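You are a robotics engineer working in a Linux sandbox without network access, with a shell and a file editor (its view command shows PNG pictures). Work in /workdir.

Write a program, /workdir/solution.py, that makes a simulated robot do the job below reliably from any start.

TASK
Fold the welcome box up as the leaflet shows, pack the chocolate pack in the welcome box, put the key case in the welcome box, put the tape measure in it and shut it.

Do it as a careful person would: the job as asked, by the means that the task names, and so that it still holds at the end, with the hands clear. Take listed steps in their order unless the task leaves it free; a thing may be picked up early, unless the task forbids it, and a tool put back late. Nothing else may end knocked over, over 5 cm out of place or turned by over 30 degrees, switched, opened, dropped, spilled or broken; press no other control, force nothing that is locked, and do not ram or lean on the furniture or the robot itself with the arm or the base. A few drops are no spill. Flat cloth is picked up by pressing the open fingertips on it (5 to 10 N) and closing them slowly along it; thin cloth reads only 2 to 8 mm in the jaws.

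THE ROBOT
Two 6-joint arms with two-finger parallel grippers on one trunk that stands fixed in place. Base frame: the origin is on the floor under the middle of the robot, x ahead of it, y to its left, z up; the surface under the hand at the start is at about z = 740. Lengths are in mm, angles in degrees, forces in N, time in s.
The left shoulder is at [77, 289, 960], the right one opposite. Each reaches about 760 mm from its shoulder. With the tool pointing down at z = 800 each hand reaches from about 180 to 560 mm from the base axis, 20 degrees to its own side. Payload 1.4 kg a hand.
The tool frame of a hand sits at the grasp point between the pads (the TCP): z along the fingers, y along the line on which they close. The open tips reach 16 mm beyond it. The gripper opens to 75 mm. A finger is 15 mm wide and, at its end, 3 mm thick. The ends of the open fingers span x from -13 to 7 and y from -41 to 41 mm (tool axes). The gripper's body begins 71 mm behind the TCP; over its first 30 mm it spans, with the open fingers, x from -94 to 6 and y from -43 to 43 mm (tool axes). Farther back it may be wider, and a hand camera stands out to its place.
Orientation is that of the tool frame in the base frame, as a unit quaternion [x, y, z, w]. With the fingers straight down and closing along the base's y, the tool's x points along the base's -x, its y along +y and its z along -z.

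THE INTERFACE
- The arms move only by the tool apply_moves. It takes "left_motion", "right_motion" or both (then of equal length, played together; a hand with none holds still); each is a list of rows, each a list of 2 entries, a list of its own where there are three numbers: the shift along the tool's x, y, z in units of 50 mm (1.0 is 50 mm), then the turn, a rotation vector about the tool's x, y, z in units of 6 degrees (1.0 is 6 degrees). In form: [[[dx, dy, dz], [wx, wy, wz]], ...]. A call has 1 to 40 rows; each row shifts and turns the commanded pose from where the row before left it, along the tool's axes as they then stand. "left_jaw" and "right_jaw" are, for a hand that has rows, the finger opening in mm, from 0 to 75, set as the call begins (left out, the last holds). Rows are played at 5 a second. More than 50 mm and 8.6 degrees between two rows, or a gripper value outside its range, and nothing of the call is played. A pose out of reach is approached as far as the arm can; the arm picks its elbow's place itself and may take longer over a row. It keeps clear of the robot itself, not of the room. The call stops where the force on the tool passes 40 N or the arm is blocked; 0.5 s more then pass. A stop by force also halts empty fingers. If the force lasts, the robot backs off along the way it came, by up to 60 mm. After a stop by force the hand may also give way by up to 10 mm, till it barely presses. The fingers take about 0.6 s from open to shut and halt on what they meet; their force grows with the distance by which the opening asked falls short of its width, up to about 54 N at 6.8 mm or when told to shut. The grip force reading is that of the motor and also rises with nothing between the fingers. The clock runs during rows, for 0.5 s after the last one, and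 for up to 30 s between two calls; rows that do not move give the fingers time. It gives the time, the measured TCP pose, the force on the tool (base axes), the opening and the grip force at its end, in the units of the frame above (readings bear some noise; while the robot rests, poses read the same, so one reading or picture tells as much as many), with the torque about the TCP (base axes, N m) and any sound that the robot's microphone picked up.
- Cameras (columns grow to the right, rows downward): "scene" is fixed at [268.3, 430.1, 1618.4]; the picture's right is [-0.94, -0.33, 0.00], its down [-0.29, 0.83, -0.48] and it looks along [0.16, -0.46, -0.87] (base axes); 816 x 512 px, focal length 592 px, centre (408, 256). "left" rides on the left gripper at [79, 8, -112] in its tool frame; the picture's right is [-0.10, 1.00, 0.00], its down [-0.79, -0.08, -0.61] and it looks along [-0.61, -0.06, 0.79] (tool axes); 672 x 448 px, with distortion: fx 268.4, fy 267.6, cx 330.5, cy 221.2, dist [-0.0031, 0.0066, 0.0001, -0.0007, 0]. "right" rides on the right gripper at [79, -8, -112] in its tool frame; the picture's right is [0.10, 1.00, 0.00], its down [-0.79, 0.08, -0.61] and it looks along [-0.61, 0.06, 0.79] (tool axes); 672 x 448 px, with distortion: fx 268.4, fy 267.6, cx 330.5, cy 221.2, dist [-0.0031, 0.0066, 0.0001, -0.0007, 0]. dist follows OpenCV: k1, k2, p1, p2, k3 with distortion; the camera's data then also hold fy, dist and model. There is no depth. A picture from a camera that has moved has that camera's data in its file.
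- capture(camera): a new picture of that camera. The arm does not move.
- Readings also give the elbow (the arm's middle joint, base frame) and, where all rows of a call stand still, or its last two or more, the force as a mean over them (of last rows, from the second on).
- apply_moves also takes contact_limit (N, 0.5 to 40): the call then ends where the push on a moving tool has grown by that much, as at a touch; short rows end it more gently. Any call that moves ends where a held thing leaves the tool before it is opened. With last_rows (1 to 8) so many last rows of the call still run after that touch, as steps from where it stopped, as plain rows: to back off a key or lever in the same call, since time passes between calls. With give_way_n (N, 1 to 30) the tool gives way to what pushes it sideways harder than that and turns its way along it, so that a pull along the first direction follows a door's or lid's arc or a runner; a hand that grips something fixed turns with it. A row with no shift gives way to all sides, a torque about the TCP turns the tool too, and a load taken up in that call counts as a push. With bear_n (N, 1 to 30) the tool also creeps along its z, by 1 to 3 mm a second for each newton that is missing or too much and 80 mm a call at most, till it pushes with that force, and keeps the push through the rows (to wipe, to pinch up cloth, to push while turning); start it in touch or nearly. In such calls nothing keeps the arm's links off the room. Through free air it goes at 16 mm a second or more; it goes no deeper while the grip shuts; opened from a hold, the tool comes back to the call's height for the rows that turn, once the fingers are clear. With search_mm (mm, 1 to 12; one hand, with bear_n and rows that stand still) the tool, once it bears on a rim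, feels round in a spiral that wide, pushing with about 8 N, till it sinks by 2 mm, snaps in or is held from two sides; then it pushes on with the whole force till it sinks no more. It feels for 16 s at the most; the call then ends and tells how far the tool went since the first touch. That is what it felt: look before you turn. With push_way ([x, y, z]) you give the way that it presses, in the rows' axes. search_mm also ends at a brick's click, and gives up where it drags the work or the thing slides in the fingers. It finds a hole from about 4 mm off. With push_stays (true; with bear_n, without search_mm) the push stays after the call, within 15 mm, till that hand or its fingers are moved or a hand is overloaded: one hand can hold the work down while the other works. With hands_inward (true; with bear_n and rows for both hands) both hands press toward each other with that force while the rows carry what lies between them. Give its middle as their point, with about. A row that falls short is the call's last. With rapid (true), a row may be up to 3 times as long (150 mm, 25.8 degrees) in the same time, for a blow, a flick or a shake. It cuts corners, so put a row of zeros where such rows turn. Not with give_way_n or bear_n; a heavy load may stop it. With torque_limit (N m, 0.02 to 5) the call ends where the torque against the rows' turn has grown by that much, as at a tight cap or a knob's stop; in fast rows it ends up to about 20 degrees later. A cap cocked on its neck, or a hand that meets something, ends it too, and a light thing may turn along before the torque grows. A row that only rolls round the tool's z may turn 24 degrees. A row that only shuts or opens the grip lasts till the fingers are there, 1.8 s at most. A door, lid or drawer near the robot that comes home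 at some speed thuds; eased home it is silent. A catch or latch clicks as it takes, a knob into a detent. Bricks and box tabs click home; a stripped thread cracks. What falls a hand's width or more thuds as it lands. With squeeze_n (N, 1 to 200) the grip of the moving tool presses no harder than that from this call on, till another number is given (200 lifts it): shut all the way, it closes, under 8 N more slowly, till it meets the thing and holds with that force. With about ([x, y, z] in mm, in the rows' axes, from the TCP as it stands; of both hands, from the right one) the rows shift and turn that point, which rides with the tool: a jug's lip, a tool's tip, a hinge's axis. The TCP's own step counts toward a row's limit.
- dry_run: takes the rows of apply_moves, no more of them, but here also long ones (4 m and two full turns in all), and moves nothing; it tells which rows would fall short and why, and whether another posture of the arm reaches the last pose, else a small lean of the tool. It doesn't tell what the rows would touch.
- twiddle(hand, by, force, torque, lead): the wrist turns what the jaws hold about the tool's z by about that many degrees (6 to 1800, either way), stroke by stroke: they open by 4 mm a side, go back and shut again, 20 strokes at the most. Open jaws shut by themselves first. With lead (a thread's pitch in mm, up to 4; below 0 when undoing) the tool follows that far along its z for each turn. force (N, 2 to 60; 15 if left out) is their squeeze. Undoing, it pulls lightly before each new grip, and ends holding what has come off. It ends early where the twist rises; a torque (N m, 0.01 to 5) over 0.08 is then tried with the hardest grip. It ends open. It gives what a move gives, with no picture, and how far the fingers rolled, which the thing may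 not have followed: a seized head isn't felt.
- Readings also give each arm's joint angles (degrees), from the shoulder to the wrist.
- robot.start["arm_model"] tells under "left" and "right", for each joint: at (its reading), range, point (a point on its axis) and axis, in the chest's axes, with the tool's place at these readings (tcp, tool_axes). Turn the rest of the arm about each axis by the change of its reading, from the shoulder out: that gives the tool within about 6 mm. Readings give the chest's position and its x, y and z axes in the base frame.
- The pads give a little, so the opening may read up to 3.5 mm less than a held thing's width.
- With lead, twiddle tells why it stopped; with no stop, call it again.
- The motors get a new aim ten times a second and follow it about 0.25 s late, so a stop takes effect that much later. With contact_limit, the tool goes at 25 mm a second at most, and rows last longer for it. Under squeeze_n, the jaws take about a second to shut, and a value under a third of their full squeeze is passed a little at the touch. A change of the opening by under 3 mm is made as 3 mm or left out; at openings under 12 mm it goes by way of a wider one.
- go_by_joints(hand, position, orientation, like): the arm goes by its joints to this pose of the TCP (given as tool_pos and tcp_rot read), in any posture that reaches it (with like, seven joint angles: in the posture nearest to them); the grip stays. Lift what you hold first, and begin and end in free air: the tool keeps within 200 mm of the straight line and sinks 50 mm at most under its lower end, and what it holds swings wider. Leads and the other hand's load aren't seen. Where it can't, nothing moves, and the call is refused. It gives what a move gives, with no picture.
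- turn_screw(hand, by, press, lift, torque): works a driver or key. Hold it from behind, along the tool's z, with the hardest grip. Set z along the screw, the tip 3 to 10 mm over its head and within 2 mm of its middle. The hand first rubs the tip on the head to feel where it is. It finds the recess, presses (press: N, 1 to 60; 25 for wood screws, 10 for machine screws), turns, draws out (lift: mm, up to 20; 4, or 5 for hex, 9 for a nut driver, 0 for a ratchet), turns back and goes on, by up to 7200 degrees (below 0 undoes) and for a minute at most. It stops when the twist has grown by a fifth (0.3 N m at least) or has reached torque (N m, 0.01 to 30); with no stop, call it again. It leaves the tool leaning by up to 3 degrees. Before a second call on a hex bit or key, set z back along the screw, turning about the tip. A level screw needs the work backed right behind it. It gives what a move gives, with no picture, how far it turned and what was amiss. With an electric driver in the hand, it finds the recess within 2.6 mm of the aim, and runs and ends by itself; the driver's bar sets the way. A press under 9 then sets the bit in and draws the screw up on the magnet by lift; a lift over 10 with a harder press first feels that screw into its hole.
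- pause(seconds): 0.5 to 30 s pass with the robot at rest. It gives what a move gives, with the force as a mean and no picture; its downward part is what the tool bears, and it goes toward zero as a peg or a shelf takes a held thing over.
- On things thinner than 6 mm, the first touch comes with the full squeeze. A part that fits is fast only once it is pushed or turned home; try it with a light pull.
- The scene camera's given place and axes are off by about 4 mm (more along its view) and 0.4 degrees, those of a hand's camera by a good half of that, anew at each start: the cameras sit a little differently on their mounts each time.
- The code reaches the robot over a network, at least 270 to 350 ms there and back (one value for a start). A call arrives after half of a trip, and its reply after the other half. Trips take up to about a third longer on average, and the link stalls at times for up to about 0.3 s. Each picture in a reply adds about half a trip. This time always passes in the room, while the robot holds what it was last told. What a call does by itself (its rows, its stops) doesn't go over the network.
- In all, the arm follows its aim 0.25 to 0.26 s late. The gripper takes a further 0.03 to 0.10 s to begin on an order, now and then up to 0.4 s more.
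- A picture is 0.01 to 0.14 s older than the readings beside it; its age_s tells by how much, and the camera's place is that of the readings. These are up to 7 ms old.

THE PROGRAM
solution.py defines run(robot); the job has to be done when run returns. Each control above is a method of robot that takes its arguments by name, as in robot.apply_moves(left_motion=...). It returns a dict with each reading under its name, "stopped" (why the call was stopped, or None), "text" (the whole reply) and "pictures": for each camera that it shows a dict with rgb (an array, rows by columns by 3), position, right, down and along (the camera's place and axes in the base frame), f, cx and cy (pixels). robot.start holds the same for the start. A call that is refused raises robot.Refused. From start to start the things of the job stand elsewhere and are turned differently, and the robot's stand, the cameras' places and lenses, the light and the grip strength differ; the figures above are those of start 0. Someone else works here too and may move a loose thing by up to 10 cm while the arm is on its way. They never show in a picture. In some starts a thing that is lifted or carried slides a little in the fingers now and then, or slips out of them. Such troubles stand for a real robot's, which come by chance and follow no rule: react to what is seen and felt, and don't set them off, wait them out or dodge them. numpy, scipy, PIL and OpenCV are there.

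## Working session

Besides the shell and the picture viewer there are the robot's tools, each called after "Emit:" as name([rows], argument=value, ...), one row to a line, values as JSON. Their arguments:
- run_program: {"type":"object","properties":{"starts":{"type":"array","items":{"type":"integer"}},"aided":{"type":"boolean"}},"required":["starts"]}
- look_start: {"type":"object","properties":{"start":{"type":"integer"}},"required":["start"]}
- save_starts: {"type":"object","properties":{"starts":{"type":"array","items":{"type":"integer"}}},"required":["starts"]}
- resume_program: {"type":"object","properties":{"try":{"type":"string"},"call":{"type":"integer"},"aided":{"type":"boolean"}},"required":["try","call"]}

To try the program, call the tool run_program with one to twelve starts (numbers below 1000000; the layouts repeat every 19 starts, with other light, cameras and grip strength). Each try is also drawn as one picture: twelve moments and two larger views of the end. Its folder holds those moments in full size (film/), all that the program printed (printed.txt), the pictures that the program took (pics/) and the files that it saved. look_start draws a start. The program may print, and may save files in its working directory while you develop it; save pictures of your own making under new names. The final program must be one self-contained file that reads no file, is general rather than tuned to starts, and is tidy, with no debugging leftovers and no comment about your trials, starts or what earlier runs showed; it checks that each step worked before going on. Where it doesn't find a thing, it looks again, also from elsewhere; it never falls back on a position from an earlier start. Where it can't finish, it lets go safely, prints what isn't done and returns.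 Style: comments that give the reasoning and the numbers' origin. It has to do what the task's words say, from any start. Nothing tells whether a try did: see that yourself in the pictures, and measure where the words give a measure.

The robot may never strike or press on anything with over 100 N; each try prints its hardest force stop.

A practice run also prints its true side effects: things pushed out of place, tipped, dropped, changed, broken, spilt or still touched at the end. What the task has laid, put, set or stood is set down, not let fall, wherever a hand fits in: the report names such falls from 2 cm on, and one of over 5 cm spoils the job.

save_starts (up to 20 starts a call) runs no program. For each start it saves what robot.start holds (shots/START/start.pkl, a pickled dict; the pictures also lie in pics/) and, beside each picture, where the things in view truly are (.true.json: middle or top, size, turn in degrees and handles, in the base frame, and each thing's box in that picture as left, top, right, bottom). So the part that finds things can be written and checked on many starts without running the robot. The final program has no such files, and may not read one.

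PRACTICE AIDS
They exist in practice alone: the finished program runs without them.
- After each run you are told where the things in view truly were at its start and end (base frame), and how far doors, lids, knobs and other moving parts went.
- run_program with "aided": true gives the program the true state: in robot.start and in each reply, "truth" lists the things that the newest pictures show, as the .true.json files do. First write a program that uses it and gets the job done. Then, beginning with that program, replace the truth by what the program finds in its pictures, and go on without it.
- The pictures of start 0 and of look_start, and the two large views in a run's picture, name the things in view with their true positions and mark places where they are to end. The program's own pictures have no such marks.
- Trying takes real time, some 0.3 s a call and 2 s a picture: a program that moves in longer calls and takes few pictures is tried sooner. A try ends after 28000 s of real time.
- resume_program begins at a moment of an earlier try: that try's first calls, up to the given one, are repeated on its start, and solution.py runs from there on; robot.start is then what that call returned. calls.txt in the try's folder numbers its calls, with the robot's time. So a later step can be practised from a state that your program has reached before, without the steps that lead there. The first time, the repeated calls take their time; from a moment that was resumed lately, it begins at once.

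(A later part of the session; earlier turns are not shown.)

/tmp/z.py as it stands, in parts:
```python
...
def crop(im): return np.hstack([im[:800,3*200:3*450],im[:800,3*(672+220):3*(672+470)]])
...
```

```bash
cd /workdir && cmp solution.py dev/final_123.py && echo same && wc -l solution.py && ls runs | grep '^123' && ls runs/123_start2044 && ls runs/123_start2044/pics | tail -30 && tail -40 runs/123_start2044/printed.txt
```

```text
same
2536 solution.py
123_start2044
123_start2045
123_start2046
123_start2047
123_start2048
123_start2049
123_start2050
123_start2051
123_start2052
123_start2053
123_start2054
123_start2055
calls.txt
film
film.png
pics
printed.txt
solution.py
442_left.json
442_left.png
443_scene.json
443_scene.png
445_left.json
445_left.png
459_left.json
459_left.png
460_right.json
460_right.png
478_left.json
478_left.png
479_right.json
479_right.png
493_left.json
493_left.png
494_right.json
494_right.png
505_left.json
505_left.png
506_right.json
506_right.png
516_left.json
516_left.png
517_right.json
517_right.png
524_left.json
524_left.png
525_right.json
525_right.png
packing the tape measure: stopped in row 30 (left hand): the held thing left the tool; the commanded pose is now the measured one; looking again
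The box is folded, packed and shut.
```

```bash
cd /workdir && ls runs/123_start2044/pics | grep png | tr '\n' ' ' && echo && cat runs/123_start2044/calls.txt | tail -190 | cut -c1-110 | grep -n -i capture
```

```text
000_left.png 000_right.png 000_scene.png 005_scene.png 007_left.png 010_left.png 012_left.png 015_left.png 018_left.png 020_left.png 023_left.png 025_left.png 030_right.png 032_right.png 035_right.png 037_right.png 040_right.png 042_right.png 045_right.png 047_right.png 050_left.png 051_scene.png 053_right.png 056_right.png 058_right.png 075_right.png 089_left.png 090_right.png 132_left.png 133_right.png 158_left.png 159_right.png 168_left.png 169_right.png 178_left.png 179_right.png 199_left.png 200_right.png 221_left.png 222_right.png 234_left.png 235_right.png 291_left.png 292_right.png 304_left.png 305_right.png 362_left.png 363_right.png 365_right.png 381_left.png 382_right.png 390_left.png 392_left.png 408_left.png 409_right.png 412_left.png 414_left.png 416_left.png 418_left.png 420_left.png 422_left.png 439_left.png 440_right.png 442_left.png 443_scene.png 445_left.png 459_left.png 460_right.png 478_left.png 479_right.png 493_left.png 494_right.png 505_left.png 506_right.png 516_left.png 517_right.png 524_left.png 525_right.png 
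33:315 701.4 s capture
34:316 702.0 s capture
36:318 707.6 s capture
51:333 739.6 s capture
52:334 740.2 s capture
59:341 757.3 s capture
61:343 764.0 s capture
76:358 794.2 s capture
77:359 794.8 s capture
80:362 805.1 s capture
82:364 810.7 s capture
84:366 816.2 s capture
86:368 819.2 s capture
88:370 824.7 s capture
90:372 830.2 s capture
106:388 865.0 s capture
107:389 865.6 s capture
109:391 868.6 s capture
110:392 869.2 s capture
112:394 874.7 s capture
126:408 905.7 s capture
127:409 906.2 s capture
144:426 953.8 s capture
145:427 954.4 s capture
158:440 988.5 s capture
159:441 989.0 s capture
169:451 1018.0 s capture
170:452 1018.5 s capture
180:462 1042.3 s capture
181:463 1043.0 s capture
188:470 1066.6 s capture
189:471 1067.2 s capture
```

View /workdir/runs/123_start2044/film.png

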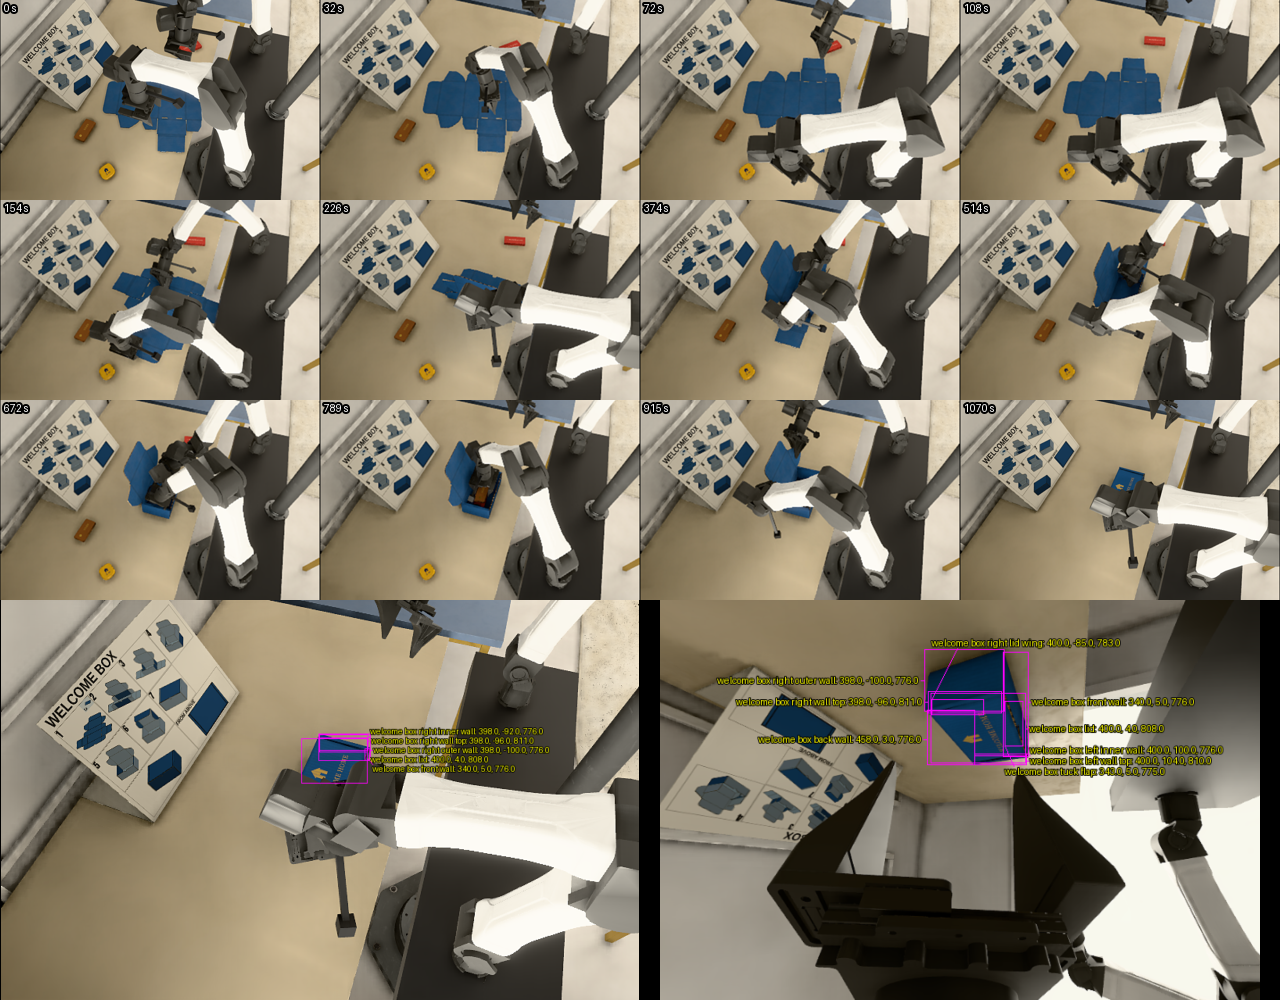

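```bash
cd /workdir && cat > dev/mont_last.py <<'E'
import glob, os, re
from PIL import Image, ImageDraw
runs = sorted(glob.glob('runs/123_start*'))
for r in runs:
    ps = sorted(os.path.basename(p) for p in glob.glob(r+'/pics/*.png'))
    print(r, ps[-18:])
E
python3 dev/mont_last.py; for r in runs/123_start*; do echo $r; cat $r/printed.txt; done
```

```text
runs/123_start2044 ['422_left.png', '439_left.png', '440_right.png', '442_left.png', '443_scene.png', '445_left.png', '459_left.png', '460_right.png', '478_left.png', '479_right.png', '493_left.png', '494_right.png', '505_left.png', '506_right.png', '516_left.png', '517_right.png', '524_left.png', '525_right.png']
runs/123_start2045 ['408_left.png', '409_right.png', '412_left.png', '426_left.png', '427_right.png', '430_left.png', '447_left.png', '448_right.png', '466_left.png', '467_right.png', '480_left.png', '481_right.png', '492_left.png', '493_right.png', '503_left.png', '504_right.png', '512_left.png', '513_right.png']
runs/123_start2046 ['463_left.png', '464_scene.png', '466_left.png', '468_left.png', '483_left.png', '484_right.png', '502_left.png', '503_right.png', '512_left.png', '513_right.png', '526_left.png', '527_right.png', '538_left.png', '539_right.png', '549_left.png', '550_right.png', '557_left.png', '558_right.png']
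runs/123_start2047 ['412_left.png', '428_left.png', '429_right.png', '432_left.png', '447_left.png', '448_right.png', '466_left.png', '467_right.png', '480_left.png', '481_right.png', '492_left.png', '493_right.png', '503_left.png', '504_right.png', '512_left.png', '513_right.png', '515_left.png', '516_right.png']
runs/123_start2048 ['410_left.png', '411_right.png', '415_left.png', '431_left.png', '432_right.png', '436_left.png', '451_left.png', '452_right.png', '470_left.png', '471_right.png', '485_left.png', '486_right.png', '497_left.png', '498_right.png', '508_left.png', '509_right.png', '516_left.png', '517_right.png']
runs/123_start2049 ['423_left.png', '438_left.png', '439_right.png', '442_left.png', '459_left.png', '460_right.png', '470_left.png', '471_right.png', '488_left.png', '489_right.png', '502_left.png', '503_right.png', '514_left.png', '515_right.png', '525_left.png', '526_right.png', '534_left.png', '535_right.png']
runs/123_start2050 ['463_left.png', '464_right.png', '466_left.png', '467_scene.png', '469_left.png', '471_left.png', '487_left.png', '488_right.png', '506_left.png', '507_right.png', '521_left.png', '522_right.png', '532_left.png', '533_right.png', '545_left.png', '546_right.png', '555_left.png', '556_right.png']
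runs/123_start2051 ['418_left.png', '419_right.png', '423_left.png', '438_left.png', '439_right.png', '443_left.png', '459_left.png', '460_right.png', '478_left.png', '479_right.png', '493_left.png', '494_right.png', '505_left.png', '506_right.png', '517_left.png', '518_right.png', '527_left.png', '528_right.png']
runs/123_start2052 ['431_left.png', '432_right.png', '435_left.png', '451_left.png', '452_right.png', '455_left.png', '471_left.png', '472_right.png', '490_left.png', '491_right.png', '504_left.png', '505_right.png', '516_left.png', '517_right.png', '527_left.png', '528_right.png', '536_left.png', '537_right.png']
runs/123_start2053 ['385_left.png', '399_left.png', '400_right.png', '404_left.png', '420_left.png', '421_right.png', '440_left.png', '441_right.png', '454_left.png', '455_right.png', '466_left.png', '467_right.png', '475_left.png', '476_right.png', '487_left.png', '488_right.png', '495_left.png', '496_right.png']
runs/123_start2054 ['442_left.png', '443_right.png', '446_left.png', '448_left.png', '463_left.png', '464_right.png', '482_left.png', '483_right.png', '496_left.png', '497_right.png', '508_left.png', '509_right.png', '519_left.png', '520_right.png', '528_left.png', '529_right.png', '531_left.png', '532_right.png']
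runs/123_start2055 ['403_left.png', '404_right.png', '407_left.png', '425_left.png', '426_right.png', '429_left.png', '445_left.png', '446_right.png', '464_left.png', '465_right.png', '479_left.png', '480_right.png', '490_left.png', '491_right.png', '502_left.png', '503_right.png', '510_left.png', '511_right.png']
runs/123_start2044
packing the tape measure: stopped in row 30 (left hand): the held thing left the tool; the commanded pose is now the measured one; looking again
The box is folded, packed and shut.
runs/123_start2045
The box is folded, packed and shut.
runs/123_start2046
moving the key case aside: stopped in row 1 (left hand): the held thing left the tool; the commanded pose is now the measured one; looking again
packing the tape measure: the fingers missed the tape measure; looking again
The box is folded, packed and shut.
runs/123_start2047
moving the key case aside: stopped in row 8 (left hand): the held thing left the tool; the commanded pose is now the measured one; looking again
The box is folded, packed and shut.
runs/123_start2048
The box is folded, packed and shut.
runs/123_start2049
The box is folded, packed and shut.
runs/123_start2050
packing the key case: the fingers missed the key case; looking again
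packing the tape measure: stopped in row 2 (left hand): the held thing left the tool; the commanded pose is now the measured one; looking again
The box is folded, packed and shut.
runs/123_start2051
The box is folded, packed and shut.
runs/123_start2052
The box is folded, packed and shut.
runs/123_start2053
The box is folded, packed and shut.
runs/123_start2054
moving the chocolate pack aside: stopped in row 1 (right hand): the held thing left the tool; the commanded pose is now the measured one; looking again
The box is folded, packed and shut.
runs/123_start2055
The box is folded, packed and shut.
```

```bash
cd /workdir && cat > dev/mont_last.py <<'E'
from PIL import Image, ImageDraw
sel = {2044:(459,460),2045:(447,448),2046:(483,484),2047:(447,448),2048:(451,452),2049:(459,460),
       2050:(487,488),2051:(459,460),2052:(471,472),2053:(420,421),2054:(463,464),2055:(445,446)}
for name, keys in (('a', list(sel)[:6]), ('b', list(sel)[6:])):
    W,H=672,448
    M=Image.new('RGB',(W*3,H*4))
    for i,k in enumerate(keys):
        for j,(n,c) in enumerate(zip(sel[k],('left','right'))):
            im=Image.open(f'runs/123_start{k}/pics/{n:03d}_{c}.png').convert('RGB')
            ImageDraw.Draw(im).text((5,5),f'{k} {c}',fill=(255,255,0))
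            M.paste(im,((i%3)*W,((i//3)*2+j)*H))
    M.save(f'dev/packed_{name}.png')
E
python3 dev/mont_last.py
```

```text
(no output)
```

View /workdir/dev/packed_a.png

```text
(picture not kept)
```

View /workdir/dev/packed_b.png

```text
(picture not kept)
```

```bash
cd /workdir && python3 - <<'E'
import glob
from PIL import Image, ImageDraw
runs = sorted(glob.glob('runs/123_start*'))
W,H=320,280
M=Image.new('RGB',(W*6,H*4))
for i,r in enumerate(runs):
    for j,c in enumerate(('left','right')):
        p=sorted(glob.glob(f'{r}/pics/*_{c}.png'))[-1]
        im=Image.open(p).convert('RGB').crop((176,0,496,280))
        ImageDraw.Draw(im).text((5,5),f'{r[-4:]} {c}',fill=(255,0,0))
        M.paste(im,((i%6)*W,((i//6)*2+j)*H))
M.save('dev/shut_123.png')
E
for r in runs/123_start*; do cmp $r/solution.py solution.py || echo differs $r; done; grep -nE '^(import|from) ' solution.py; grep -nE 'open\(|imwrite|pickle|np\.(load|save)|truth|\.save\(' solution.py; python3 -m py_compile solution.py && echo compiles
```

```text
14:import re
16:import cv2
17:import numpy as np
18:from scipy import ndimage
19:from scipy.spatial.transform import Rotation
compiles
```

View /workdir/dev/shut_123.png

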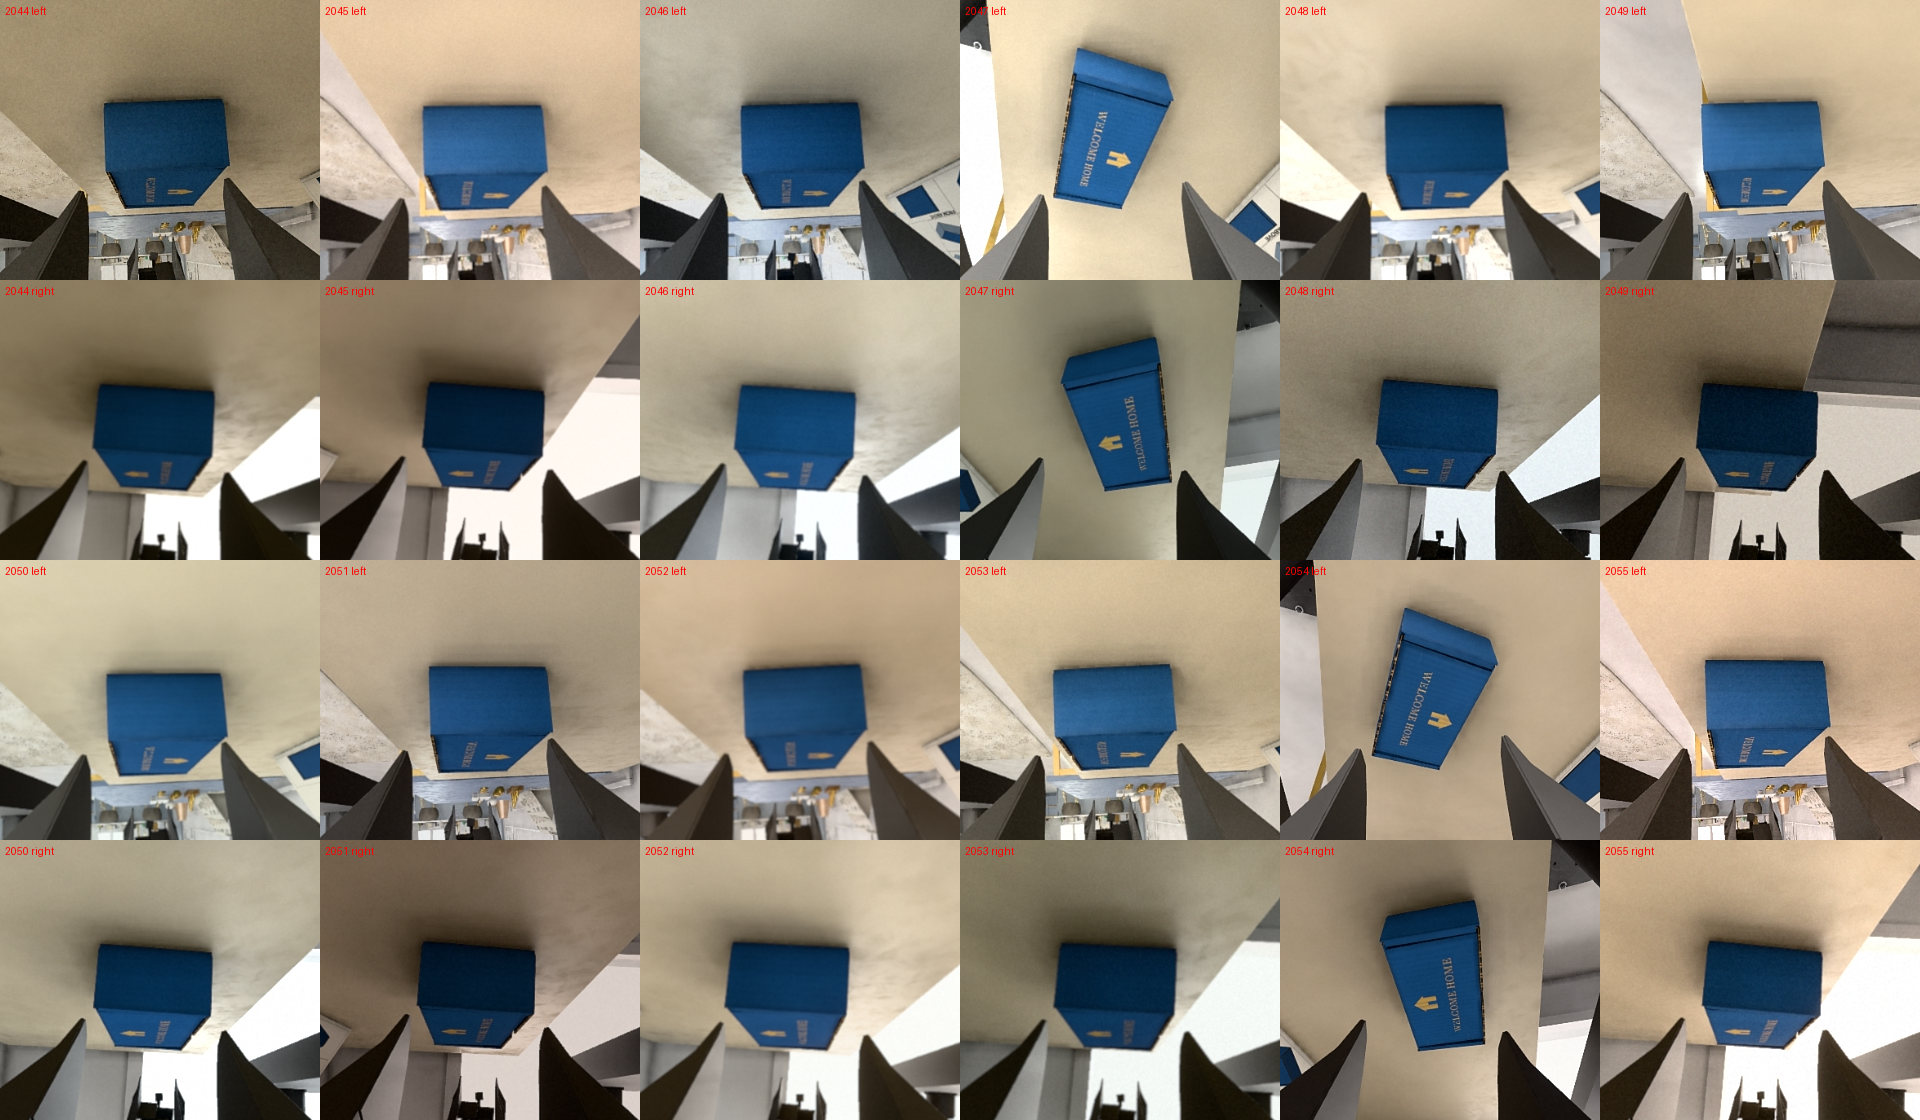

